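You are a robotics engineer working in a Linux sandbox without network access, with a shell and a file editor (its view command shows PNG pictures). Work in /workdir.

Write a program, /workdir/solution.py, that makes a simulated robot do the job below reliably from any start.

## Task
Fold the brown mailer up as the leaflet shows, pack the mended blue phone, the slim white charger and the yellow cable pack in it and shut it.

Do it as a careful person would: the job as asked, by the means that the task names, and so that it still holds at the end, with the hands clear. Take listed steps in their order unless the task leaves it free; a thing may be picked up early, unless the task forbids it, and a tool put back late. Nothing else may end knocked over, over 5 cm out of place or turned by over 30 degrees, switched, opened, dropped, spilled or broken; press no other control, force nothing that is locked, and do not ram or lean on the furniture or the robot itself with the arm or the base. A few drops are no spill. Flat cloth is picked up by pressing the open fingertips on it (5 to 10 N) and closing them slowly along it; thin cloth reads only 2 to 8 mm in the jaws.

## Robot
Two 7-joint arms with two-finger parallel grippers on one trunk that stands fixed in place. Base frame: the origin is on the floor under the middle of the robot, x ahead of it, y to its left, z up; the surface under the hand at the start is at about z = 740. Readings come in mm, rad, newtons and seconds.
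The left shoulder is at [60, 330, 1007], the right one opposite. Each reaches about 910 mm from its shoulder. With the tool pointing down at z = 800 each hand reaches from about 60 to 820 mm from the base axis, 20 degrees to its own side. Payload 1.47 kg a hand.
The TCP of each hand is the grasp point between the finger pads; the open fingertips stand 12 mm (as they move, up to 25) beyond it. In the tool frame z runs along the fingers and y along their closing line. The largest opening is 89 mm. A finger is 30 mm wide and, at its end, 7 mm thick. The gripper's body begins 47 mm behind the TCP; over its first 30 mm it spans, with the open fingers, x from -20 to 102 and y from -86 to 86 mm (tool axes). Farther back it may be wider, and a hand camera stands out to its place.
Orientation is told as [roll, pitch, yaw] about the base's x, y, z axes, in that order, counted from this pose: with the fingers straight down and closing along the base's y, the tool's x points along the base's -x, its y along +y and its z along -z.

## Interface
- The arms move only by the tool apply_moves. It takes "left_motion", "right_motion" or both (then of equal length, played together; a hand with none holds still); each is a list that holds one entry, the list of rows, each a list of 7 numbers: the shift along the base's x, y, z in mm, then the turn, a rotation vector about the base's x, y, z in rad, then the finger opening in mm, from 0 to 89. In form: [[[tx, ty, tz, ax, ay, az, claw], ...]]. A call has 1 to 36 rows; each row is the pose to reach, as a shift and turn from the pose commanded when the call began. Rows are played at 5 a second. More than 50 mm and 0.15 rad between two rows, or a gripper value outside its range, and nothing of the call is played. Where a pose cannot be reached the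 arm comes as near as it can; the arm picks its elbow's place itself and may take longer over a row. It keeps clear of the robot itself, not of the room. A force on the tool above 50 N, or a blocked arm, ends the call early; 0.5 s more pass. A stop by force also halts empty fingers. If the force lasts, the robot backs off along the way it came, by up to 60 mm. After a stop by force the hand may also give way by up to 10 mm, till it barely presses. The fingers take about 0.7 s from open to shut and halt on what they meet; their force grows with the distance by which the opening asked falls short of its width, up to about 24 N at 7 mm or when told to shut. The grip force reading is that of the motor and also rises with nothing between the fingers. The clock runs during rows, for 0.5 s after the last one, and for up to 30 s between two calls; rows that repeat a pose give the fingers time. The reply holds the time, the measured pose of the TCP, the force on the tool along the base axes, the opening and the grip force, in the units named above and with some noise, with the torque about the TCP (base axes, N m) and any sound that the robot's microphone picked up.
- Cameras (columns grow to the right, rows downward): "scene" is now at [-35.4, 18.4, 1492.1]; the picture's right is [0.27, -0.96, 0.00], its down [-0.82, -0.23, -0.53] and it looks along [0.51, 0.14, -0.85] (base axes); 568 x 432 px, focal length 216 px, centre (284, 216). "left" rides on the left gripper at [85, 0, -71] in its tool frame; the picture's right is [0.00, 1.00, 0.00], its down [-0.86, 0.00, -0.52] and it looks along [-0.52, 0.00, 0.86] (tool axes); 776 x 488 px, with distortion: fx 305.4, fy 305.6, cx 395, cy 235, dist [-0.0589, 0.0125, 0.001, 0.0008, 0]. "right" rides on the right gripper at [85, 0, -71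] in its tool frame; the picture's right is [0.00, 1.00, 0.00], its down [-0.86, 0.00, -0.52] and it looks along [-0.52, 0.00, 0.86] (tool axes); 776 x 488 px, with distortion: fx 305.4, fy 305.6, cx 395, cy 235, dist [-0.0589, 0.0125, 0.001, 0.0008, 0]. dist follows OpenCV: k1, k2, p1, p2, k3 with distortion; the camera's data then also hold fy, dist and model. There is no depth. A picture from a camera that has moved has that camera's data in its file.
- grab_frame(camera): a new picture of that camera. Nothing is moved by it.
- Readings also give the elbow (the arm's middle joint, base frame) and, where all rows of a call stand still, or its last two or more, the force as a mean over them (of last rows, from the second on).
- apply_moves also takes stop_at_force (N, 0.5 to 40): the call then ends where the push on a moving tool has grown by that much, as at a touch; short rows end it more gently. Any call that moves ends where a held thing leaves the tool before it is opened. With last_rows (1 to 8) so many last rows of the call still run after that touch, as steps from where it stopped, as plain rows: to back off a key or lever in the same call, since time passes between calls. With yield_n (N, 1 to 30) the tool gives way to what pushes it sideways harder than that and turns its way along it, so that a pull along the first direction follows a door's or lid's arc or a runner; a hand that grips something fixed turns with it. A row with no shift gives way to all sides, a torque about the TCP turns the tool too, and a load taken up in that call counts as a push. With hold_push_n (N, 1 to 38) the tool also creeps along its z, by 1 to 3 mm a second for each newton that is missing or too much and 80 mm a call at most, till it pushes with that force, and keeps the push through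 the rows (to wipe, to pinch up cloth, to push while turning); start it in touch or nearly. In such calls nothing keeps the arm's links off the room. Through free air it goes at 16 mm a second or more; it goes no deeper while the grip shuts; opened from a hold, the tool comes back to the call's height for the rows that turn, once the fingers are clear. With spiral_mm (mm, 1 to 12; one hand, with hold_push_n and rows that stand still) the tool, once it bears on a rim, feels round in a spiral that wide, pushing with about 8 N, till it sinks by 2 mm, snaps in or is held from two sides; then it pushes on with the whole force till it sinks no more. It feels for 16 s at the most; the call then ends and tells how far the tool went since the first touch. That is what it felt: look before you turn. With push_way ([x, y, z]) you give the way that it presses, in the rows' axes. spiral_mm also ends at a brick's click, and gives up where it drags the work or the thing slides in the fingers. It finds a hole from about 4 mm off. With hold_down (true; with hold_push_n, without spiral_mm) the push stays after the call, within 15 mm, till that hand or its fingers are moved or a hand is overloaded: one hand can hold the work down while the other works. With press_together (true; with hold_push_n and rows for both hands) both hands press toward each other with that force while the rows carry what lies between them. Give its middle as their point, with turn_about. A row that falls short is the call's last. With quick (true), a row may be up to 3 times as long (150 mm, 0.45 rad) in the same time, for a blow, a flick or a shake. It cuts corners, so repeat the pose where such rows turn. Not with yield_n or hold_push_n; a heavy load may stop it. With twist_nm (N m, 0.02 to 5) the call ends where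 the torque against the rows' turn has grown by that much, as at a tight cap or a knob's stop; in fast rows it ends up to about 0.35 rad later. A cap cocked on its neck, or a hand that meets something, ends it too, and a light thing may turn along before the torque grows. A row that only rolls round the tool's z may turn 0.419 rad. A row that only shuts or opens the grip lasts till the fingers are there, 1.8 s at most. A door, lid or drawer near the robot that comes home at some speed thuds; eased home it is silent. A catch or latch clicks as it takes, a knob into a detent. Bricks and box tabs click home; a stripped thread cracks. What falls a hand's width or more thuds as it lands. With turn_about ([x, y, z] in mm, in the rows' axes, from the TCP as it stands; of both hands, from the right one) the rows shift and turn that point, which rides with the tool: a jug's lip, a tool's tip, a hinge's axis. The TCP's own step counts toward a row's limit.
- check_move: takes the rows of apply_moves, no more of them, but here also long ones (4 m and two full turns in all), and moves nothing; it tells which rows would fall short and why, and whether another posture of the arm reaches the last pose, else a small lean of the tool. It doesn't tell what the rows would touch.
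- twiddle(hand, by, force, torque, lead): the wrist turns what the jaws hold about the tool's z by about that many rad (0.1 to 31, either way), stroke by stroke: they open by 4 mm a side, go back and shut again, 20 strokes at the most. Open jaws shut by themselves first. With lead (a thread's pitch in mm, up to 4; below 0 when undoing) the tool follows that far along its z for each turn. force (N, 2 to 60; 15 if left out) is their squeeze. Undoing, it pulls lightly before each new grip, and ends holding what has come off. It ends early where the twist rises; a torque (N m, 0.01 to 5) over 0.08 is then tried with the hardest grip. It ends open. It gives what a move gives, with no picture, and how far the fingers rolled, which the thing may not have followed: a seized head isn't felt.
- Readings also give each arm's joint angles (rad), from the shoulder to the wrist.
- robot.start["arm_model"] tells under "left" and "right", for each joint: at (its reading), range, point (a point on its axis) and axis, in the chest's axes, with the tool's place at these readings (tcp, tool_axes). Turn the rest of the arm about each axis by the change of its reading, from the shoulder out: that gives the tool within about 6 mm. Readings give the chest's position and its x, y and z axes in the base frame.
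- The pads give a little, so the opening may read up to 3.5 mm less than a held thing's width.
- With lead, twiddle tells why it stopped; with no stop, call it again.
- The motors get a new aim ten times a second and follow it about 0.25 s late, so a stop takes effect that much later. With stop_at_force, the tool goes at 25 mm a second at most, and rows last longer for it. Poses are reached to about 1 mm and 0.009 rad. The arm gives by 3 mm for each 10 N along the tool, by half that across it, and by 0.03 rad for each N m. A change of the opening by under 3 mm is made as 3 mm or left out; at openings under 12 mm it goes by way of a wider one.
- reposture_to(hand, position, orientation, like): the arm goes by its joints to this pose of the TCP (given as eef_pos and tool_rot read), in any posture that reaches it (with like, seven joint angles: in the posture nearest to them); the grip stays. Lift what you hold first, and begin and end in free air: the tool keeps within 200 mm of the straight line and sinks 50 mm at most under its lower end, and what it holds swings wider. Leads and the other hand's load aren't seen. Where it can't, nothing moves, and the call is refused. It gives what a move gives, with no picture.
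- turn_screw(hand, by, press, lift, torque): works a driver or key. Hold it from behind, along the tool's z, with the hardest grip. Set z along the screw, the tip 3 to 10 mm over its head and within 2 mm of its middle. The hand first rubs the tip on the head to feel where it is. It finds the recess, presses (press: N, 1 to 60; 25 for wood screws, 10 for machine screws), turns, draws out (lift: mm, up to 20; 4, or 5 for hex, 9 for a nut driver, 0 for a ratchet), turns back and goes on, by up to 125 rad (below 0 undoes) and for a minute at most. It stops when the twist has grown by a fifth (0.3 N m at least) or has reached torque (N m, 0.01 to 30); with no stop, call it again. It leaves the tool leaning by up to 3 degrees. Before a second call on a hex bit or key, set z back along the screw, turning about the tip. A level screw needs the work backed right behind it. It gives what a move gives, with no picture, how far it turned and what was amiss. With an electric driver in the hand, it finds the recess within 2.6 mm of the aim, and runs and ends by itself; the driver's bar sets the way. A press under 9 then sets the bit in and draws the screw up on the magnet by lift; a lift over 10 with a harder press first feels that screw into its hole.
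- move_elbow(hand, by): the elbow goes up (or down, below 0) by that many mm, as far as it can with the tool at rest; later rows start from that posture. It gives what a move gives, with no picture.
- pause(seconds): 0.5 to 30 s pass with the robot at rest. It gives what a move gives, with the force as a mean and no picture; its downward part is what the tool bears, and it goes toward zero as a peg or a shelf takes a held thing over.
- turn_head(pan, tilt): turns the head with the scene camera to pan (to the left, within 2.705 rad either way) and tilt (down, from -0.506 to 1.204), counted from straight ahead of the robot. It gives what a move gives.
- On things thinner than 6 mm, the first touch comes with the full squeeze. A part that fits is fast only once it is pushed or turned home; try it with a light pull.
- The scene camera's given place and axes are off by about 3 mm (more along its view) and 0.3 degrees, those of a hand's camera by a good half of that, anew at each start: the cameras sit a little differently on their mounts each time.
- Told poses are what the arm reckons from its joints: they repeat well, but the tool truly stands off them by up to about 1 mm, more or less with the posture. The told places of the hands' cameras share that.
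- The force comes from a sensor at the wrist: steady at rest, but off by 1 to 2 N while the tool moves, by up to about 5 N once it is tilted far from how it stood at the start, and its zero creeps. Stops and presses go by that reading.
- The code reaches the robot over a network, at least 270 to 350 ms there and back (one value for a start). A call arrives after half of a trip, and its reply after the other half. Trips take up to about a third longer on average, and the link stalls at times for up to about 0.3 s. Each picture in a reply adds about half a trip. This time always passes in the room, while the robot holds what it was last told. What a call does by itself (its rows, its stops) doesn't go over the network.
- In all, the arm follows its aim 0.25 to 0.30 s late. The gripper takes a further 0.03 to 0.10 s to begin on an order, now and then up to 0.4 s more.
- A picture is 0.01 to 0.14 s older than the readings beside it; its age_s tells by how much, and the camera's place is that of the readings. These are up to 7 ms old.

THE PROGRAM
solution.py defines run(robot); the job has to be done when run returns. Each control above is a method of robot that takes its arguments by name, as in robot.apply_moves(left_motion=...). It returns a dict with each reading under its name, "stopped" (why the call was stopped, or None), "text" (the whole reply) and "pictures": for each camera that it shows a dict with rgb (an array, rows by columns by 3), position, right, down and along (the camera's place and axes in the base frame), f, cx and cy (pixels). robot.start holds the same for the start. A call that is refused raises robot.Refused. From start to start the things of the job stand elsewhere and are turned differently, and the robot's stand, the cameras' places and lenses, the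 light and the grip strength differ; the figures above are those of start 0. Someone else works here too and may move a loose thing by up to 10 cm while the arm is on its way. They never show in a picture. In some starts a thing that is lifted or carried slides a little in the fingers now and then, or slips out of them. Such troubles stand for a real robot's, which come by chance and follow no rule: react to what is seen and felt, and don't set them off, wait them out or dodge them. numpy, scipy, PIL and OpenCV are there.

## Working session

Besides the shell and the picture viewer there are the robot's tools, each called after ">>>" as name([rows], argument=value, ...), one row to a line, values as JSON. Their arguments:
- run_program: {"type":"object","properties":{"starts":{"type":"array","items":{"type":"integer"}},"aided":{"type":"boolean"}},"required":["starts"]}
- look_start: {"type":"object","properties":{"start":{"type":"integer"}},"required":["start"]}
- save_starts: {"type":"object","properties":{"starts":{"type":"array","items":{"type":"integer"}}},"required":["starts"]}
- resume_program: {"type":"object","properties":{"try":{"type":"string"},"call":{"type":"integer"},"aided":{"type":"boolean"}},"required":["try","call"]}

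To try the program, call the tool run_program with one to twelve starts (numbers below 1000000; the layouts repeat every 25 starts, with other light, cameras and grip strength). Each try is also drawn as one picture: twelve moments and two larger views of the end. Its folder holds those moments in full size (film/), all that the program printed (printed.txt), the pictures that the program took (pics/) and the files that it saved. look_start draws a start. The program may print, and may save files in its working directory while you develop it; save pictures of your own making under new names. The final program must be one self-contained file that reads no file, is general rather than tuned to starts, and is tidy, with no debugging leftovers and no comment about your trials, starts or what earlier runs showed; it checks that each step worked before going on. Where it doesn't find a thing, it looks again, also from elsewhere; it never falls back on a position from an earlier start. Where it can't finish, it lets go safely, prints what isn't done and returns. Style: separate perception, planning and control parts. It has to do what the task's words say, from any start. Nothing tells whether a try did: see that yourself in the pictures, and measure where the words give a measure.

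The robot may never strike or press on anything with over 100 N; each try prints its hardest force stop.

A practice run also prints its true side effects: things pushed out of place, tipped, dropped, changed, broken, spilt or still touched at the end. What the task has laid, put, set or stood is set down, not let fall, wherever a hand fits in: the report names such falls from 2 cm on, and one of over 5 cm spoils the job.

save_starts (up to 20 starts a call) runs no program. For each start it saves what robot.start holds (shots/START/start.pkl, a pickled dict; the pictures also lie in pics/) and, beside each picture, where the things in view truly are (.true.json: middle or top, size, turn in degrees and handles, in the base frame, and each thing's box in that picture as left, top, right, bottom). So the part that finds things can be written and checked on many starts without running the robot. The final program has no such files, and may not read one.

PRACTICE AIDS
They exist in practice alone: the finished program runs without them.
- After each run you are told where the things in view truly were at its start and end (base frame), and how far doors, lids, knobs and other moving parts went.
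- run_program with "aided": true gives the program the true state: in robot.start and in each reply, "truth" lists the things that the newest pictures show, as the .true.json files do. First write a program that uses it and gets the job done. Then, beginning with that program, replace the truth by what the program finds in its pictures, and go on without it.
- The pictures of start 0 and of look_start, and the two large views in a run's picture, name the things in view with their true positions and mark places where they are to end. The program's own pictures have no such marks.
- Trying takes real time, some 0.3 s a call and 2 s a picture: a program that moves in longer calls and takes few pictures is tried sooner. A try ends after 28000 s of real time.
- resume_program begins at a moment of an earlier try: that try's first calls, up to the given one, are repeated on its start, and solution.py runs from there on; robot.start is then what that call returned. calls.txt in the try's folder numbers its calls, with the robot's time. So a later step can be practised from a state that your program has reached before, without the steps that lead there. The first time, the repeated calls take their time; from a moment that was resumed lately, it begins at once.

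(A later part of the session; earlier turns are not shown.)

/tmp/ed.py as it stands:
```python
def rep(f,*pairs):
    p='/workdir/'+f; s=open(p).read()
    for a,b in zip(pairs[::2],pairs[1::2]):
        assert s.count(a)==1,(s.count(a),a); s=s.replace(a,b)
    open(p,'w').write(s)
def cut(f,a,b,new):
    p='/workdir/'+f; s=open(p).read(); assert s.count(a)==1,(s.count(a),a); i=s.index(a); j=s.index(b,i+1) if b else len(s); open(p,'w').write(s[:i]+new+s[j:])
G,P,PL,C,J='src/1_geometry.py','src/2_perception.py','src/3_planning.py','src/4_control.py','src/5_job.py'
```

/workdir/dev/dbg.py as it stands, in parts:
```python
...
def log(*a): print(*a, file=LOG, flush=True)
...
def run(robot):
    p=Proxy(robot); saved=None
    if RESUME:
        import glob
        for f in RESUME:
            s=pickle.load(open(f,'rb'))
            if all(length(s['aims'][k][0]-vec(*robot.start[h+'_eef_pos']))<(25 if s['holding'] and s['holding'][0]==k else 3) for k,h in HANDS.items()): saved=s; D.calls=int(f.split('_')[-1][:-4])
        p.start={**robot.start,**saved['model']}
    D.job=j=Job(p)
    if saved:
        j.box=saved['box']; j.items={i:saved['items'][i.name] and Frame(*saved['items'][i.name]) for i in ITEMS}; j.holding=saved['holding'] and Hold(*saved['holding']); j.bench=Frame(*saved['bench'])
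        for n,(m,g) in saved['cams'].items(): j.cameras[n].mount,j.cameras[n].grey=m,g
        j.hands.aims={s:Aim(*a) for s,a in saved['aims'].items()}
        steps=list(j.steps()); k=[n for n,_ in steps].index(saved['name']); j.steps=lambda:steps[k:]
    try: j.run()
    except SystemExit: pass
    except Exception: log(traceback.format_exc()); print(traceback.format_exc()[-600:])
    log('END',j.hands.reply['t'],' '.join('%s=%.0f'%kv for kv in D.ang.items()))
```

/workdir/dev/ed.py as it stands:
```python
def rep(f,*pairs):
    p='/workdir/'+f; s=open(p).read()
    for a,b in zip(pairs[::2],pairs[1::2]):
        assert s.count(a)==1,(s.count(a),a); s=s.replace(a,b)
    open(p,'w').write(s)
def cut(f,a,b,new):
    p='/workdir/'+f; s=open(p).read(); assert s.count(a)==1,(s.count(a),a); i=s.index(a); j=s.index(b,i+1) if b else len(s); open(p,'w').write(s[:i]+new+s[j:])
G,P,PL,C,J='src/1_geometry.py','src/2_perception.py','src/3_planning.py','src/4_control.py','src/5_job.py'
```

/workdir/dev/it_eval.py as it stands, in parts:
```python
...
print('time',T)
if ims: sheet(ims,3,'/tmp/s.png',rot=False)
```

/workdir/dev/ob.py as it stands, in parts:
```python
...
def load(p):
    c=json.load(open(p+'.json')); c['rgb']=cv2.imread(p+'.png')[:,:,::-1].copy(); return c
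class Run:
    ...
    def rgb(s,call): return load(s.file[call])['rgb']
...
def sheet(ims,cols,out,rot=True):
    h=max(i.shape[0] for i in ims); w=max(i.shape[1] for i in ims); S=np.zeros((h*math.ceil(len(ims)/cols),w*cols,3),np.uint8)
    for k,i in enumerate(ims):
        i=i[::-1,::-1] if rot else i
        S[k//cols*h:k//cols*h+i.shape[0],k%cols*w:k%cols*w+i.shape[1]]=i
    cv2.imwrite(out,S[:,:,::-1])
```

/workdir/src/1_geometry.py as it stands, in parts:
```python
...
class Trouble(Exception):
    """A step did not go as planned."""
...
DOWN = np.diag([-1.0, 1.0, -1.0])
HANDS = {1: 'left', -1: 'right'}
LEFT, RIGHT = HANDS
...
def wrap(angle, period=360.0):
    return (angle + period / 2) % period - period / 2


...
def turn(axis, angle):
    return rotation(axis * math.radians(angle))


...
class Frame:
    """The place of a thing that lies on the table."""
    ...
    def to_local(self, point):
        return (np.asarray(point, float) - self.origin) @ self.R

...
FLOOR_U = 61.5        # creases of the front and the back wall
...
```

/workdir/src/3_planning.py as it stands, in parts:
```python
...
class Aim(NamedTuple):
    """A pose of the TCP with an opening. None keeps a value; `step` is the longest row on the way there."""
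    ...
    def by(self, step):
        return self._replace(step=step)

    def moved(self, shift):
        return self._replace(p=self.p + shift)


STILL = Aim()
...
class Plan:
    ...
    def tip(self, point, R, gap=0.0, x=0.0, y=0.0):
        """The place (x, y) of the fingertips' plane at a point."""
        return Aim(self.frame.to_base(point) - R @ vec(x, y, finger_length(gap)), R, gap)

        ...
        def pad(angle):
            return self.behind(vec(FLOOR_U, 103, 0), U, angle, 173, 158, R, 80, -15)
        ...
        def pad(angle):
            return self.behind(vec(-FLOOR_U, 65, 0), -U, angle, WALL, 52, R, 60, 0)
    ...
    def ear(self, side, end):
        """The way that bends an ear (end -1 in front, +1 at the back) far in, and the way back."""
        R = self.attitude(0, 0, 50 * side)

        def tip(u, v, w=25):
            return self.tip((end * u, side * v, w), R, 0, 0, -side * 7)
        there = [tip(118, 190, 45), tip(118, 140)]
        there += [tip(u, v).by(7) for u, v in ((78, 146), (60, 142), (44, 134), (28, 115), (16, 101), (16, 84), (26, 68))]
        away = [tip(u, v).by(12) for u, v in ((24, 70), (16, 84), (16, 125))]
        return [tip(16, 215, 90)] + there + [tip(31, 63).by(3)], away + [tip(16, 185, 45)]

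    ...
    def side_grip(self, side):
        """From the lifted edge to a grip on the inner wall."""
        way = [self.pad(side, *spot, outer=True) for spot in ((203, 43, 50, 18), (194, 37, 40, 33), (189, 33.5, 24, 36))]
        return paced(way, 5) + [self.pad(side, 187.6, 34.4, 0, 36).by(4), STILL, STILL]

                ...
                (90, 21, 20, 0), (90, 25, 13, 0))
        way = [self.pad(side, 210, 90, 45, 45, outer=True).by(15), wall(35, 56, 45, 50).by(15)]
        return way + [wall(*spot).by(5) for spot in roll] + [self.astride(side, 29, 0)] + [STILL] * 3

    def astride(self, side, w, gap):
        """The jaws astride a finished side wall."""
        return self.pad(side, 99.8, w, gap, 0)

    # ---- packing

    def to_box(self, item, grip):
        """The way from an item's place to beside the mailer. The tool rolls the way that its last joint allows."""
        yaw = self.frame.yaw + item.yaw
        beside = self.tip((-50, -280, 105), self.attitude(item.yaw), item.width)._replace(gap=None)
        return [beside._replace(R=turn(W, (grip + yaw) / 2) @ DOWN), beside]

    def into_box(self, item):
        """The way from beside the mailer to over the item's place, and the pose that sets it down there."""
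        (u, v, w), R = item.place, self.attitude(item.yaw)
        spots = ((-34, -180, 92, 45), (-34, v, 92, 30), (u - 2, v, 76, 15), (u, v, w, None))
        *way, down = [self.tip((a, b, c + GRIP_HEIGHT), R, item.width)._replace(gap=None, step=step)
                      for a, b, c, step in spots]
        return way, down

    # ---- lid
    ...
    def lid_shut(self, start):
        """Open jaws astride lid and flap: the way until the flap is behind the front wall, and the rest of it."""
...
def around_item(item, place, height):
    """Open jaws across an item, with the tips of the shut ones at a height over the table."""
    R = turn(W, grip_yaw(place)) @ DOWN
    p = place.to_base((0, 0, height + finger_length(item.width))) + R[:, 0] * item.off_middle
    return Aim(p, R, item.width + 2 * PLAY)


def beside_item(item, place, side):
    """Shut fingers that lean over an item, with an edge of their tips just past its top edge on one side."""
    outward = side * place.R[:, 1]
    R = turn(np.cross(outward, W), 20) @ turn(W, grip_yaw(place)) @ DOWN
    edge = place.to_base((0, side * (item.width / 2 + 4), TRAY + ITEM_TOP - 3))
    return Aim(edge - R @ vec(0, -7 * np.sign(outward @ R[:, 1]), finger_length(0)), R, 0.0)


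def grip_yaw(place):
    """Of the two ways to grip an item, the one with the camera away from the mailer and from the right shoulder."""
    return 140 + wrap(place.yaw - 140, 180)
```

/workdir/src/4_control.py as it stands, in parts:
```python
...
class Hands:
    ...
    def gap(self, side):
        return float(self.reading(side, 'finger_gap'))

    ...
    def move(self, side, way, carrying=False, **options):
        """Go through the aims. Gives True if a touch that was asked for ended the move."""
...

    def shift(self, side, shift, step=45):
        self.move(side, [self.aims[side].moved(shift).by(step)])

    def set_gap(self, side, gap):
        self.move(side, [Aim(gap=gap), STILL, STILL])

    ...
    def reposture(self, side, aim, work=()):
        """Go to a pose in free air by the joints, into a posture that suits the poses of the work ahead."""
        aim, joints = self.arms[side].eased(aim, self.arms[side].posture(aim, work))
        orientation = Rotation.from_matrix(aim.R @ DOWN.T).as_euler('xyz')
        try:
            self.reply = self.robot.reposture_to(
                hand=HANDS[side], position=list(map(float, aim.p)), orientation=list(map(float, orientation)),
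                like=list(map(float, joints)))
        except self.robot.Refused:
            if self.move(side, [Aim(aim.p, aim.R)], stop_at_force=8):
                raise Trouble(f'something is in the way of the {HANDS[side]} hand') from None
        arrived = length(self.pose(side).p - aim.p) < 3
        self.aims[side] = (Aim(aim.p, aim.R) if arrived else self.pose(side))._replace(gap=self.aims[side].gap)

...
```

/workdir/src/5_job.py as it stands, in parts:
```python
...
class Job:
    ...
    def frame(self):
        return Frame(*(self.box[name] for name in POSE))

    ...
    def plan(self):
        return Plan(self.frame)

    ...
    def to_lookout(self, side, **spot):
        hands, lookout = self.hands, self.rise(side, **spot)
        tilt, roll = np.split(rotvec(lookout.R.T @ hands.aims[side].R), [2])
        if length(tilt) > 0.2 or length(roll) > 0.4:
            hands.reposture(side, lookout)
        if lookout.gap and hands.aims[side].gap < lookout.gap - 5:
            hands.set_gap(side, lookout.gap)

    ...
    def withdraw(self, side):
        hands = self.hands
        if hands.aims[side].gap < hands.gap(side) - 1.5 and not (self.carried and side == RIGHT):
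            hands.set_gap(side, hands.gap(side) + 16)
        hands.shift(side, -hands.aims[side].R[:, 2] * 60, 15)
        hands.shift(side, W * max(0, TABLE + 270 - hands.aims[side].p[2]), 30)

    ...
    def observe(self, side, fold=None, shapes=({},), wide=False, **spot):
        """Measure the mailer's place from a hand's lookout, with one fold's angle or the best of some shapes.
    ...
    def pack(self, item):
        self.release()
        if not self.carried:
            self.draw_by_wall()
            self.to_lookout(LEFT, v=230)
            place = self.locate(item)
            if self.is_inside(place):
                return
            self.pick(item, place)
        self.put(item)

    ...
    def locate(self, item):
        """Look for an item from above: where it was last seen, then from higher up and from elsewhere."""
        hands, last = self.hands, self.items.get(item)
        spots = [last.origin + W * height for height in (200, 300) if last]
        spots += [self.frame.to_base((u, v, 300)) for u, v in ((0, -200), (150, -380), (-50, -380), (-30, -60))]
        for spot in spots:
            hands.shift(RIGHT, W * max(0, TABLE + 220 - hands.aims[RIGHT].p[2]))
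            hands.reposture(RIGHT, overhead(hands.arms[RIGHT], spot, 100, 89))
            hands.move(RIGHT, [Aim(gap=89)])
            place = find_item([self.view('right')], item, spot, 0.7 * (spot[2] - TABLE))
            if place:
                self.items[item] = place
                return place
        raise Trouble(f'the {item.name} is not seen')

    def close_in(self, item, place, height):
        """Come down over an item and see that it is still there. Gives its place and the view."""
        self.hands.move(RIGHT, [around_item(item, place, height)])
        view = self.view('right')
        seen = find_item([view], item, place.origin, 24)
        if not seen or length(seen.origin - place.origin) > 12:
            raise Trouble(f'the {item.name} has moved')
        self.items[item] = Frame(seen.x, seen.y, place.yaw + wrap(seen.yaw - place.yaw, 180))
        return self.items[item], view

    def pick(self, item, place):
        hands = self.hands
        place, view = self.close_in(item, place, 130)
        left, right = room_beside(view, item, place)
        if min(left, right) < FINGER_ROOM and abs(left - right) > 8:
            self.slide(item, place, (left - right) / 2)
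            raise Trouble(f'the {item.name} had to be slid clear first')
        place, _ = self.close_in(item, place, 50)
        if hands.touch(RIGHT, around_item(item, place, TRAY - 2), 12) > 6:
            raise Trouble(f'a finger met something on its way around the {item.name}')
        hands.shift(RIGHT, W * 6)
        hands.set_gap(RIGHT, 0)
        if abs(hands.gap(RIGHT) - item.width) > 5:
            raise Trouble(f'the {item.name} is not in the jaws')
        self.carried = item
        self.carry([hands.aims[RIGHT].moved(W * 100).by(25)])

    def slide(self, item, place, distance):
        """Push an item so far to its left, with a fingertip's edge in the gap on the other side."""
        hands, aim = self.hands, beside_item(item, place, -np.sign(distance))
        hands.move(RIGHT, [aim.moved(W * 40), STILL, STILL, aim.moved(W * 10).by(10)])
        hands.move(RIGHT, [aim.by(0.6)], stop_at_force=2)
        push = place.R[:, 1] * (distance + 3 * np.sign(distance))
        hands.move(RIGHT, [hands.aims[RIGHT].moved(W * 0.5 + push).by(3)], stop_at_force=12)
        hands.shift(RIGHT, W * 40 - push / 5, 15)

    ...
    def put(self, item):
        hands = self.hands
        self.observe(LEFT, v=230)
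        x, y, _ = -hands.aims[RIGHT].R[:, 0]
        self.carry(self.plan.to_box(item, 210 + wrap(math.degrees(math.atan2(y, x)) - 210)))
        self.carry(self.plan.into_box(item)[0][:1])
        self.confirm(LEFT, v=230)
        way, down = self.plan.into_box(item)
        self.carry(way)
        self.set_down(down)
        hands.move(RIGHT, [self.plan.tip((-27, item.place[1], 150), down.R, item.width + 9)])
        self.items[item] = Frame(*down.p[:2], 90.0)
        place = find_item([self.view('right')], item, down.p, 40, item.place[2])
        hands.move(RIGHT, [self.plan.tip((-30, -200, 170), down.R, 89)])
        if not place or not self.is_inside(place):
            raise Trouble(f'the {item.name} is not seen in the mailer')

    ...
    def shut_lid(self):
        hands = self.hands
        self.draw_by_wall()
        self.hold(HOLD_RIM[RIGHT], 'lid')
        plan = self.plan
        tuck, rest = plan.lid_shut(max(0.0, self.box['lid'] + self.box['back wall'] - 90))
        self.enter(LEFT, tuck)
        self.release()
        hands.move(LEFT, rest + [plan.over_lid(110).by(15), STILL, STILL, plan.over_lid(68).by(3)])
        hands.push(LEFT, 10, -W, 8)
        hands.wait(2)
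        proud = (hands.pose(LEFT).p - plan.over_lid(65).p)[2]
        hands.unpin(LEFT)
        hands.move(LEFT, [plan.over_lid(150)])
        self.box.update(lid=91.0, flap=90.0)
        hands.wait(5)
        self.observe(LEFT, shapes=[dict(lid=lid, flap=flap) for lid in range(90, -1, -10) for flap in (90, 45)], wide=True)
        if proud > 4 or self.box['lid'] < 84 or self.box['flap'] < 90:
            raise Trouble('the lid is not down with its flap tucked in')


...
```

```bash
cd /workdir && cat > /tmp/e.py <<'E'
from ed import *
rep(J,"plan.lid_shut(max(0.0, self.box['lid'] + self.box['back wall'] - 90))","plan.lid_shut(np.clip(self.box['lid'] + self.box['back wall'] - 90, 0, 90))",
"""        self.observe(LEFT, shapes=[dict(lid=lid, flap=flap) for lid in range(90, -1, -10) for flap in (90, 45)], wide=True)
""","""        shapes = [dict(lid=lid, flap=flap) for lid in range(90, -1, -10) for flap in (90, 45)]
        self.observe(LEFT, shapes=shapes, wide=True)
""")
rep(PL,"""        there += [tip(u, v).by(7) for u, v in ((78, 146), (60, 142), (44, 134), (28, 115), (16, 101), (16, 84), (26, 68))]
""","""        sweep = ((78, 146), (60, 142), (44, 134), (28, 115), (16, 101), (16, 84), (26, 68))
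        there += [tip(u, v).by(7) for u, v in sweep]
""","""        way = [self.pad(side, *spot, outer=True) for spot in ((203, 43, 50, 18), (194, 37, 40, 33), (189, 33.5, 24, 36))]
""","""        spots = ((203, 43, 50, 18), (194, 37, 40, 33), (189, 33.5, 24, 36))
        way = [self.pad(side, *spot, outer=True) for spot in spots]
""")
E
./py /tmp/e.py
cat > dev/x_drop.py <<'E'
_carry=Job.carry
def carry(self,way,**o):
    if self.carried.name in DROP:
        rows=self.hands.rows(RIGHT,way); lim=DROP[self.carried.name]
        vs=[self.frame.to_local(r.p)[1] for r in rows]
        if vs[-1]>lim:
            k=[v>lim for v in vs].index(True); a=rows[k-1] if k else self.hands.aims[RIGHT]; va=self.frame.to_local(a.p)[1]
            f=np.clip((lim-va)/max(vs[k]-va,1e-6),0,1)
            self.hands.move(RIGHT,rows[:k]+[Aim(a.p+f*(rows[k].p-a.p),rows[k].R),STILL,STILL])
            del DROP[self.carried.name]; log('DROP',self.carried.name)
            self.hands.set_gap(RIGHT,self.hands.gap(RIGHT)+6); self.hands.set_gap(RIGHT,0); way=[STILL]
    return _carry(self,way,**o)
Job.carry=carry
E
S=$(grep "== pack the charger" runs/067_start28/log.txt | head -1 | grep -o '[0-9]*'); echo $S
./mk "RESCUE=False; RESUME=['/workdir/runs/067_start28/state_$S.pkl']; DROP={'charger':-230,'cable pack':-140,'phone':-90}
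$(cat dev/x_drop.py)"
```

```text
259
```

>>> resume_program(try="067_start28", call=259, aided=true)

```text
start 28: the program crashed; ended at 699 s after 0 calls; force stops 0; side effects: mailer is still touched; picture: runs/068_start28/film.png
truly, at the start (base frame, mm): brown mailer middle [433.0, 171.0, 741.0], turned -75.0 degrees; mended blue phone middle [412.0, -147.0, 754.0], turned -5.0 degrees; brown mailer inside top [437.0, 172.0, 743.0], turned -75.0 degrees; slim white charger middle [507.0, -155.0, 754.0], turned -5.0 degrees; yellow cable pack middle [591.0, -163.0, 754.0], turned -95.0 degrees; brown mailer left back ear middle [490.0, 318.0, 741.0], turned to 0.0 degrees (shut 90.0, open 0.0); brown mailer back wall middle [524.0, 195.0, 741.0], turned to -0.0 degrees (shut 90.0, open 0.0); brown mailer left outer wall middle [398.0, 302.0, 741.0], turned to 0.0 degrees (shut 90.0, open 0.0); brown mailer left wall top middle [389.0, 337.0, 741.0], turned to 0.0 degrees (shut 90.0, open 0.0); brown mailer left lid wing middle [584.0, 331.0, 741.0], turned to 0.0 degrees (shut 90.0, open 0.0); brown mailer lid middle [613.0, 218.0, 741.0], turned to -0.0 degrees (shut 90.0, open 0.0); brown mailer left inner wall middle [380.0, 371.0, 741.0], turned to 0.0 degrees (shut 90.0, open 0.0); small job board middle [512.0, -156.0, 759.0], turned -95.0 degrees; brown mailer left front ear middle [310.0, 270.0, 741.0], turned to -0.0 degrees (shut 90.0, open 0.0); brown mailer front wall middle [342.0, 147.0, 741.0], turned to 0.0 degrees (shut 90.0, open 0.0); brown mailer right back ear middle [555.0, 71.0, 741.0], turned to 0.0 degrees (shut 90.0, open 0.0)
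truly, at the end (base frame, mm): brown mailer middle [480.0, 175.0, 741.0], turned -114.0 degrees; mended blue phone middle [412.0, -147.0, 754.0], turned -5.0 degrees; brown mailer inside top [484.0, 173.0, 743.0], turned -114.0 degrees; slim white charger middle [507.0, -155.0, 754.0], turned -5.0 degrees; yellow cable pack middle [591.0, -163.0, 754.0], turned -95.0 degrees; brown mailer right inner wall middle [441.0, 86.0, 776.0], turned to 98.5 degrees (shut 90.0, open 0.0); brown mailer right outer wall middle [439.0, 80.0, 774.0], turned to 89.6 degrees (shut 90.0, open 0.0); brown mailer right front ear middle [408.0, 97.0, 773.0], turned to 89.5 degrees (shut 90.0, open 0.0); brown mailer right wall top middle [440.0, 83.0, 807.0], turned to 80.8 degrees (shut 90.0, open 0.0); brown mailer front wall middle [423.0, 200.0, 774.0], turned to 89.3 degrees (shut 90.0, open 0.0); brown mailer back wall middle [537.0, 150.0, 774.0], turned to 89.2 degrees (shut 90.0, open 0.0); brown mailer lid middle [537.0, 150.0, 866.0], turned to 1.0 degrees (shut 90.0, open 0.0); brown mailer left inner wall middle [518.0, 263.0, 775.0], turned to 97.3 degrees (shut 90.0, open 0.0); brown mailer left outer wall middle [521.0, 270.0, 774.0], turned to 89.6 degrees (shut 90.0, open 0.0); brown mailer left wall top middle [520.0, 267.0, 807.0], turned to 82.0 degrees (shut 90.0, open 0.0); brown mailer left lid wing middle [583.0, 257.0, 867.0], turned to 0.8 degrees (shut 90.0, open 0.0)
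truly, parts that move: brown mailer left back ear turns from 90 (shut) to 0 (open) degrees: 0 at the start, -27.8 to 153.1 on the way, 89.5 at the end; brown mailer back wall turns from 90 (shut) to 0 (open) degrees: -0 at the start, -0 to 148.1 on the way, 89.2 at the end; brown mailer left outer wall turns from 90 (shut) to 0 (open) degrees: 0 at the start, 0 to 90.4 on the way, 89.6 at the end; brown mailer left wall top turns from 90 (shut) to 0 (open) degrees: 0 at the start, 0 to 98.8 on the way, 82 at the end; brown mailer left lid wing turns from 90 (shut) to 0 (open) degrees: 0 at the start, 0 to 4.6 on the way, 0.8 at the end; brown mailer lid turns from 90 (shut) to 0 (open) degrees: -0 at the start, -1.9 to 13.6 on the way, 1 at the end; brown mailer left inner wall turns from 90 (shut) to 0 (open) degrees: 0 at the start, 0 to 109.9 on the way, 97.3 at the end; brown mailer left front ear turns from 90 (shut) to 0 (open) degrees: -0 at the start, -26.5 to 153.7 on the way, 89.5 at the end
Traceback (most recent call last):
  File "solution.py", line 1696, in run
    p.start={**robot.start,**saved['model']}
                             ~~~~~^^^^^^^^^
TypeError: 'NoneType' object is not subscriptable
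```

```bash
cd /workdir && sed -i "s/            if all(length(s\['aims'\]/            if len(RESUME)==1 or all(length(s['aims']/" dev/dbg.py && grep -n "len(RESUME)" dev/dbg.py | cut -c1-80; ./mk "RESCUE=False; RESUME=['/workdir/runs/067_start28/state_259.pkl']; DROP={'charger':-230,'cable pack':-140,'phone':-90}
$(cat dev/x_drop.py)"
```

```text
91:            if len(RESUME)==1 or all(length(s['aims'][k][0]-vec(*robot.start[
```

>>> resume_program(try="067_start28", call=259, aided=true)

```text
start 28: the program ran to its end; ended at 913 s after 116 calls; force stops 1, the hardest at 50 N; side effects: post cable was dropped, not set down; yellow cable pack was let fall 9 cm into its place; picture: runs/069_start28/film.png
truly, at the start (base frame, mm): brown mailer middle [433.0, 171.0, 741.0], turned -75.0 degrees; mended blue phone middle [412.0, -147.0, 754.0], turned -5.0 degrees; brown mailer inside top [437.0, 172.0, 743.0], turned -75.0 degrees; slim white charger middle [507.0, -155.0, 754.0], turned -5.0 degrees; yellow cable pack middle [591.0, -163.0, 754.0], turned -95.0 degrees; brown mailer left back ear middle [490.0, 318.0, 741.0], turned to 0.0 degrees (shut 90.0, open 0.0); brown mailer back wall middle [524.0, 195.0, 741.0], turned to -0.0 degrees (shut 90.0, open 0.0); brown mailer left outer wall middle [398.0, 302.0, 741.0], turned to 0.0 degrees (shut 90.0, open 0.0); brown mailer left wall top middle [389.0, 337.0, 741.0], turned to 0.0 degrees (shut 90.0, open 0.0); brown mailer left lid wing middle [584.0, 331.0, 741.0], turned to 0.0 degrees (shut 90.0, open 0.0); brown mailer lid middle [613.0, 218.0, 741.0], turned to -0.0 degrees (shut 90.0, open 0.0); brown mailer left inner wall middle [380.0, 371.0, 741.0], turned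 to 0.0 degrees (shut 90.0, open 0.0); small job board middle [512.0, -156.0, 759.0], turned -95.0 degrees; brown mailer left front ear middle [310.0, 270.0, 741.0], turned to -0.0 degrees (shut 90.0, open 0.0); brown mailer front wall middle [342.0, 147.0, 741.0], turned to 0.0 degrees (shut 90.0, open 0.0); brown mailer right back ear middle [555.0, 71.0, 741.0], turned to 0.0 degrees (shut 90.0, open 0.0)
truly, at the end (base frame, mm): brown mailer middle [486.0, 185.0, 741.0], turned -116.0 degrees; mended blue phone middle [412.0, -147.0, 754.0], turned -5.0 degrees; brown mailer inside top [490.0, 183.0, 743.0], turned -116.0 degrees; slim white charger middle [465.0, 165.0, 751.0], turned 62.0 degrees; yellow cable pack middle [399.0, 54.0, 748.0], turned 154.0 degrees; brown mailer right lid wing middle [489.0, 54.0, 867.0], turned to 1.4 degrees (shut 90.0, open 0.0); brown mailer tuck flap middle [538.0, 159.0, 955.0], turned to 0.3 degrees (shut 90.0, open 0.0); brown mailer right wall top middle [442.0, 94.0, 807.0], turned to 81.6 degrees (shut 90.0, open 0.0); brown mailer left lid wing middle [590.0, 263.0, 867.0], turned to 0.8 degrees (shut 90.0, open 0.0); brown mailer lid middle [540.0, 158.0, 866.0], turned to 1.2 degrees (shut 90.0, open 0.0); brown mailer right outer wall middle [441.0, 91.0, 774.0], turned to 89.6 degrees (shut 90.0, open 0.0); brown mailer right inner wall middle [444.0, 98.0, 775.0], turned to 97.7 degrees (shut 90.0, open 0.0); brown mailer right front ear middle [412.0, 109.0, 773.0], turned to 89.6 degrees (shut 90.0, open 0.0); brown mailer right back ear middle [473.0, 80.0, 773.0], turned to 89.6 degrees (shut 90.0, open 0.0); brown mailer left wall top middle [530.0, 275.0, 807.0], turned to 82.0 degrees (shut 90.0, open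 0.0); brown mailer left front ear middle [499.0, 290.0, 773.0], turned to 89.5 degrees (shut 90.0, open 0.0)
truly, parts that move: brown mailer left back ear turns from 90 (shut) to 0 (open) degrees: 0 at the start, 0 to 0 on the way, 0 at the end; brown mailer back wall turns from 90 (shut) to 0 (open) degrees: -0 at the start, -0 to 90.2 on the way, 90.2 at the end; brown mailer left outer wall turns from 90 (shut) to 0 (open) degrees: 0 at the start, 0 to 89.6 on the way, 89.6 at the end; brown mailer left wall top turns from 90 (shut) to 0 (open) degrees: 0 at the start, 0 to 82 on the way, 82 at the end; brown mailer left lid wing turns from 90 (shut) to 0 (open) degrees: 0 at the start, 0 to 0.8 on the way, 0.8 at the end; brown mailer lid turns from 90 (shut) to 0 (open) degrees: -0 at the start, -0 to 1.4 on the way, 1.2 at the end; brown mailer left inner wall turns from 90 (shut) to 0 (open) degrees: 0 at the start, 0 to 97.3 on the way, 97.3 at the end; brown mailer left front ear turns from 90 (shut) to 0 (open) degrees: -0 at the start, -0 to 89.5 on the way, 89.5 at the end
Could not pack the charger: the item slipped out of the fingers
Could not pack the cable pack: the item slipped out of the fingers
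Could not pack the cable pack: the right hand did not get there: stopped in row 8 (right hand): the force on the tool passed its limit at 50 N (the readings are from after the stop); the commanded pose is now the measured one
Could not pack the cable pack: a finger met something on its way around the cable pack
Could not pack the cable pack: a finger met something on its way around the cable pack
Could not pack the cable pack: a finger met something on its way around the cable pack
Not done: pack the cable pack, pack the phone, fold the right wing, fold the left wing, fold the tuck flap, shut the lid
```

```bash
cd /workdir && grep -v "^#.*\(locate\|withdraw\|go_freely\|to_lookout\)" runs/069_start28/log.txt | cut -c1-140 | sed -n 10,70p; cat > /tmp/a.py <<'E'
from ob import *
R=Run('069_start28'); cs=[c for c in R.file if R.file[c].endswith('right')]; print(cs)
ims=[]
for c in cs[3:15]:
    im=cv2.resize(R.rgb(c),None,fx=.5,fy=.5,interpolation=cv2.INTER_AREA); cv2.putText(im,f'{c}',(5,20),0,.6,(255,0,0),2); ims.append(im)
sheet(ims,4,'/tmp/s.png',rot=False)
E
./py /tmp/a.py
```

```text
#274 724s touch<pick<pack r 158,-290,7 F 0,-0,0 g66  
#275 725s pick<pack<logged r 158,-290,13 F 0,-1,-0 g66  
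#276 726s set_gap<pick<pack r 158,-290,10 F 0,-1,-0 g50  
#277 728s carry<carry<pick r 158,-290,110 F 0,-0,-1 g50  
OBS  278 err [0.5 0.1 0.3] share 0.85 lid=1(1)
#279 734s carry<carry<put r -50,-280,105 F 0,-0,-1 g50 rbe=90 
#280 737s carry<carry<put r -50,-280,105 F 0,-1,-1 g50  
#281 739s carry<put<pack r -42,-230,101 F 1,-1,-1 g50  
DROP charger
#282 741s set_gap<carry<put r -42,-230,102 F 0,-1,-0 g56  heard: thud 
#283 742s set_gap<carry<put r -42,-230,99 F 0,-1,-0 g0  
#284 744s carry<carry<put r -42,-230,99 F 0,-1,-0 g0  
TROUBLE pack the charger the item slipped out of the fingers
== pack the charger (call 286)
ITEM  290 charger [-0.8  0.5] 0 true [347.0, -17.0, 748.0] 0
#291 758s close_in<pick<pack r -45,-228,133 F 0,-0,-0 g66  
ITEM  292 charger [-2.6  1.3] 0 true [347.0, -17.0, 748.0] 0
ROOM 292 charger [50.0, 50.0]
#293 760s close_in<pick<pack r -48,-227,52 F 0,-1,-0 g66  
ITEM  294 charger [ 4.7 -1.8] 0 true [347.0, -17.0, 748.0] 0
#295 767s touch<pick<pack r -40,-228,1 F 0,-1,1 g66  
#296 768s pick<pack<logged r -40,-228,7 F 0,-0,-0 g66  
#297 770s set_gap<pick<pack r -40,-228,4 F 0,-0,-0 g50  
#298 772s carry<carry<pick r -40,-228,104 F 1,-0,-0 g50  
OBS  299 err [ 0.4 -0.5  0.2] share 0.84 lid=1(1)
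#300 778s carry<carry<put r -50,-280,105 F 0,-0,-1 g50  
#301 779s carry<carry<put r -50,-280,105 F 0,-0,-1 g50  
#302 781s carry<carry<put r -35,-180,96 F 1,-0,-1 g50  
OBS  303 err [ 0.3 -1.3 -0.4] share 0.90 lid=1(1)
#304 784s carry<carry<put r -16,-27,81 F 0,0,-0 g50  
#305 790s carry<carry<set_down r -14,-26,7 F 0,-0,0 g50  
#306 792s set_gap<set_down<put r -14,-26,9 F 0,0,-0 g59  
#307 794s set_down<put<pack r -13,-27,33 F 0,-0,-0 g59  
#308 795s put<pack<logged r -27,-27,150 F 0,-1,-0 g59  
ITEM  309 charger [1.6 1.4] -0 true [460.0, 152.0, 751.0] 0
#310 798s put<pack<logged r -30,-201,170 F 1,-0,0 g89  
== pack the cable pack (call 310)
ITEM  314 cable pack [0.6 0.4] -0 true [591.0, -163.0, 754.0] 0
#315 807s close_in<pick<pack r 242,-271,132 F 0,-1,0 g56  
ITEM  316 cable pack [0.6 0.4] 0 true [591.0, -163.0, 754.0] 0
ROOM 316 cable pack [50.0, 35.0]
#317 809s close_in<pick<pack r 242,-270,52 F 1,-0,-0 g56  
ITEM  318 cable pack [0.6 0.4] 1 true [591.0, -163.0, 754.0] 0
#319 814s touch<pick<pack r 243,-270,7 F 0,-0,0 g56  
#320 815s pick<pack<logged r 242,-270,13 F 0,-0,-0 g56  
#321 817s set_gap<pick<pack r 242,-270,11 F 1,-0,2 g40  
#322 819s carry<carry<pick r 243,-271,111 F 0,-0,-1 g40  
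OBS  323 err [ 0.1  0.1 -0. ] share 0.90 lid=2(1)
#324 825s carry<carry<put r -50,-280,104 F 0,-0,-0 g40  
#325 828s carry<carry<put r -50,-280,105 F 0,-1,-1 g40  
#326 830s carry<carry<put r -33,-181,97 F 1,-0,-1 g40  
OBS  327 err [ 0.  -1.  -0.5] share 0.92 lid=2(1)
#328 833s carry<put<pack r -34,-141,98 F 0,-0,-1 g40  
DROP cable pack
#329 835s set_gap<carry<put r -34,-141,98 F 0,-0,-0 g45  heard: thud 
#330 837s set_gap<carry<put r -34,-141,97 F 1,-0,-0 g0  
#331 838s carry<carry<put r -34,-141,97 F 0,-0,-0 g0  
TROUBLE pack the cable pack the item slipped out of the fingers
== pack the cable pack (call 333)
ITEM  337 cable pack [0.9 0.4] 0 true [399.0, 54.0, 748.0] 0
#338 854s close_in<pick<pack r -14,-141,132 F 1,-0,-0 g56  
[269, 271, 273, 290, 292, 294, 309, 314, 316, 318, 337, 339, 346, 348, 350, 357, 359, 361, 368, 370, 372]
```

View /tmp/s.png

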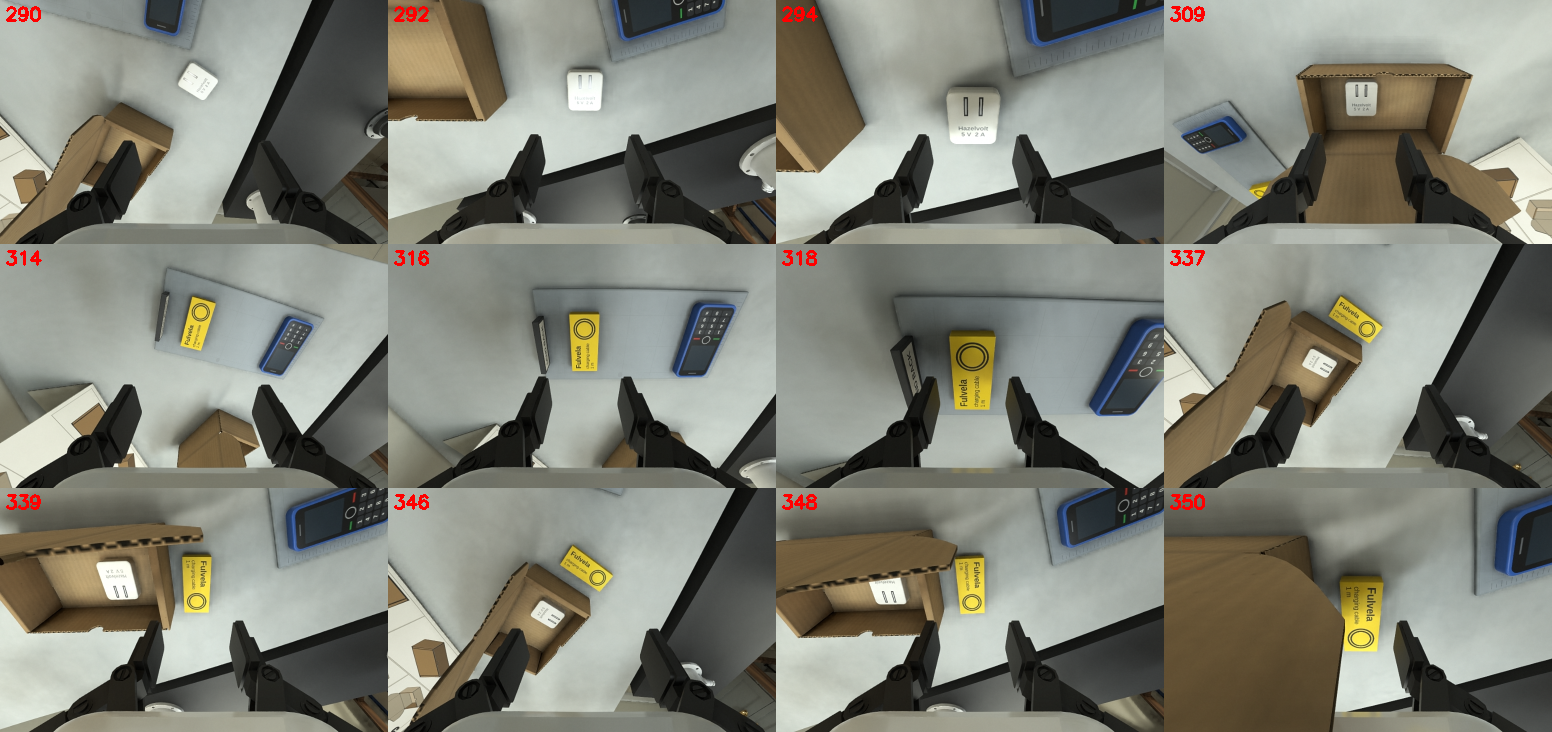

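```bash
cd /workdir && grep ROOM runs/069_start28/log.txt; python3 -c "
import pickle;print(pickle.load(open('/workdir/shots/0/start.pkl','rb'))['arm_model']['right']['range'])"; cat > /tmp/e.py <<'E'
from ed import *
s=open('/workdir/'+PL).read(); i=s.index('\n\ndef grip_yaw('); open('/workdir/'+PL,'w').write(s[:i])
rep(PL,"    R = turn(W, grip_yaw(place)) @ DOWN\n","    R = place.R @ DOWN\n","@ turn(W, grip_yaw(place)) @ DOWN","@ place.R @ DOWN",
"""    # ---- packing

""","""    # ---- packing

    def turned_for_grip(self, place):
        \"\"\"An item's place, with the one of its two yaws that keeps the hand's camera off the lid.\"\"\"
        u, v, _ = self.frame.to_local(place.origin)
        best = self.frame.yaw + 45 if u < FLOOR_U and v > -215 else 140
        return Frame(place.x, place.y, best + wrap(place.yaw - best, 180))

""")
rep(J,"""            self.to_lookout(LEFT, v=230)
            place = self.locate(item)
""","""            self.observe(LEFT, v=230)
            place = self.locate(item)
""","""        hands = self.hands
        self.observe(LEFT, v=230)
        x, y, _""","""        hands = self.hands
        x, y, _""",
"""            if place:
                self.items[item] = place
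                return place
""","""            if place:
                self.items[item] = self.plan.turned_for_grip(place)
                return self.items[item]
""",
"""        self.hands.move(RIGHT, [around_item(item, place, height)])
""","""        self.hands.feel(RIGHT, [around_item(item, place, height)])
""",
"""        place, view = self.close_in(item, place, 130)
""","""        if place.yaw < 50:
            hands.reposture(RIGHT, around_item(item, place, 260))
        place, view = self.close_in(item, place, 130)
""",
"hands.move(RIGHT, [aim.moved(W * 40), STILL, STILL, aim.moved(W * 10).by(10)])","hands.feel(RIGHT, [aim.moved(W * 60), STILL, STILL, aim.moved(W * 10)])")
rep(C,"""            if self.move(side, [Aim(aim.p, aim.R)], stop_at_force=8):
                raise Trouble(f'something is in the way of the {HANDS[side]} hand') from None
""","""            self.feel(side, [Aim(aim.p, aim.R)])
""","""    def shift(self, side""","""    def feel(self, side, way):
        \"\"\"Go a way that should be free, slowly enough to stop at whatever is in it.\"\"\"
        if self.move(side, way, stop_at_force=8):
            raise Trouble(f'something is in the way of the {HANDS[side]} hand')

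    def shift(self, side""")
E
./py /tmp/e.py; tail -12 src/3_planning.py; ./mk "RESCUE=False; RESUME=['/workdir/runs/067_start28/state_259.pkl']; DROP={'charger':-150,'cable pack':-140,'phone':-30}
$(cat dev/x_drop.py)"
```

```text
ROOM 271 charger [39.0, 36.0]
ROOM 292 charger [50.0, 50.0]
ROOM 316 cable pack [50.0, 35.0]
ROOM 339 cable pack [16.0, 50.0]
ROOM 348 cable pack [25.0, 50.0]
ROOM 359 cable pack [27.0, 50.0]
ROOM 370 cable pack [27.0, 50.0]
[[-3.05433, 3.05433], [-2.02458, 2.05949], [-3.05433, 3.05433], [-0.05236, 3.15905], [-3.05433, 3.05433], [-1.65806, 3.10669], [-3.05433, 3.05433]]
    """Open jaws across an item, with the tips of the shut ones at a height over the table."""
    R = place.R @ DOWN
    p = place.to_base((0, 0, height + finger_length(item.width))) + R[:, 0] * item.off_middle
    return Aim(p, R, item.width + 2 * PLAY)


def beside_item(item, place, side):
    """Shut fingers that lean over an item, with an edge of their tips just past its top edge on one side."""
    outward = side * place.R[:, 1]
    R = turn(np.cross(outward, W), 20) @ place.R @ DOWN
    edge = place.to_base((0, side * (item.width / 2 + 4), TRAY + ITEM_TOP - 3))
    return Aim(edge - R @ vec(0, -7 * np.sign(outward @ R[:, 1]), finger_length(0)), R, 0.0)
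```

>>> resume_program(try="067_start28", call=259, aided=true)

```text
start 28: the program ran to its end; ended at 883 s after 73 calls; force stops 0; side effects: post charger was dropped, not set down; slim white charger was let fall 9 cm into its place; picture: runs/070_start28/film.png
truly, at the start (base frame, mm): brown mailer middle [433.0, 171.0, 741.0], turned -75.0 degrees; mended blue phone middle [412.0, -147.0, 754.0], turned -5.0 degrees; brown mailer inside top [437.0, 172.0, 743.0], turned -75.0 degrees; slim white charger middle [507.0, -155.0, 754.0], turned -5.0 degrees; yellow cable pack middle [591.0, -163.0, 754.0], turned -95.0 degrees; brown mailer left back ear middle [490.0, 318.0, 741.0], turned to 0.0 degrees (shut 90.0, open 0.0); brown mailer back wall middle [524.0, 195.0, 741.0], turned to -0.0 degrees (shut 90.0, open 0.0); brown mailer left outer wall middle [398.0, 302.0, 741.0], turned to 0.0 degrees (shut 90.0, open 0.0); brown mailer left wall top middle [389.0, 337.0, 741.0], turned to 0.0 degrees (shut 90.0, open 0.0); brown mailer left lid wing middle [584.0, 331.0, 741.0], turned to 0.0 degrees (shut 90.0, open 0.0); brown mailer lid middle [613.0, 218.0, 741.0], turned to -0.0 degrees (shut 90.0, open 0.0); brown mailer left inner wall middle [380.0, 371.0, 741.0], turned to 0.0 degrees (shut 90.0, open 0.0); small job board middle [512.0, -156.0, 759.0], turned -95.0 degrees; brown mailer left front ear middle [310.0, 270.0, 741.0], turned to -0.0 degrees (shut 90.0, open 0.0); brown mailer front wall middle [342.0, 147.0, 741.0], turned to 0.0 degrees (shut 90.0, open 0.0); brown mailer right back ear middle [555.0, 71.0, 741.0], turned to 0.0 degrees (shut 90.0, open 0.0)
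truly, at the end (base frame, mm): brown mailer middle [482.0, 179.0, 741.0], turned -114.0 degrees; mended blue phone middle [412.0, -147.0, 754.0], turned -5.0 degrees; brown mailer inside top [486.0, 177.0, 743.0], turned -114.0 degrees; slim white charger middle [388.0, 53.0, 748.0], turned -110.0 degrees; yellow cable pack middle [591.0, -163.0, 754.0], turned -95.0 degrees; brown mailer right lid wing middle [492.0, 48.0, 867.0], turned to 1.1 degrees (shut 90.0, open 0.0); brown mailer tuck flap middle [539.0, 154.0, 955.0], turned to 0.3 degrees (shut 90.0, open 0.0); brown mailer right wall top middle [442.0, 87.0, 807.0], turned to 81.3 degrees (shut 90.0, open 0.0); brown mailer left lid wing middle [586.0, 260.0, 867.0], turned to 0.8 degrees (shut 90.0, open 0.0); brown mailer lid middle [539.0, 154.0, 866.0], turned to 0.9 degrees (shut 90.0, open 0.0); brown mailer right front ear middle [410.0, 101.0, 773.0], turned to 89.5 degrees (shut 90.0, open 0.0); brown mailer right outer wall middle [440.0, 84.0, 774.0], turned to 89.6 degrees (shut 90.0, open 0.0); brown mailer right inner wall middle [443.0, 91.0, 776.0], turned to 98.0 degrees (shut 90.0, open 0.0); brown mailer right back ear middle [473.0, 73.0, 773.0], turned to 89.5 degrees (shut 90.0, open 0.0); brown mailer left wall top middle [523.0, 270.0, 807.0], turned to 82.0 degrees (shut 90.0, open 0.0); brown mailer front wall middle [426.0, 204.0, 774.0], turned to 89.3 degrees (shut 90.0, open 0.0)
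truly, parts that move: brown mailer left back ear turns from 90 (shut) to 0 (open) degrees: 0 at the start, 0 to 0 on the way, 0 at the end; brown mailer back wall turns from 90 (shut) to 0 (open) degrees: -0 at the start, -0 to 89.3 on the way, 89.3 at the end; brown mailer left outer wall turns from 90 (shut) to 0 (open) degrees: 0 at the start, 0 to 89.6 on the way, 89.6 at the end; brown mailer left wall top turns from 90 (shut) to 0 (open) degrees: 0 at the start, 0 to 82 on the way, 82 at the end; brown mailer left lid wing turns from 90 (shut) to 0 (open) degrees: 0 at the start, 0 to 0.8 on the way, 0.8 at the end; brown mailer lid turns from 90 (shut) to 0 (open) degrees: -0 at the start, -0 to 1 on the way, 0.9 at the end; brown mailer left inner wall turns from 90 (shut) to 0 (open) degrees: 0 at the start, 0 to 97.3 on the way, 97.3 at the end; brown mailer left front ear turns from 90 (shut) to 0 (open) degrees: -0 at the start, -0 to -0 on the way, -0 at the end
Could not pack the charger: the item slipped out of the fingers
Could not pack the charger: something is in the way of the right hand
Could not pack the charger: something is in the way of the right hand
Could not pack the charger: something is in the way of the right hand
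Could not pack the charger: something is in the way of the right hand
Not done: pack the charger, pack the cable pack, pack the phone, fold the right wing, fold the left wing, fold the tuck flap, shut the lid
```

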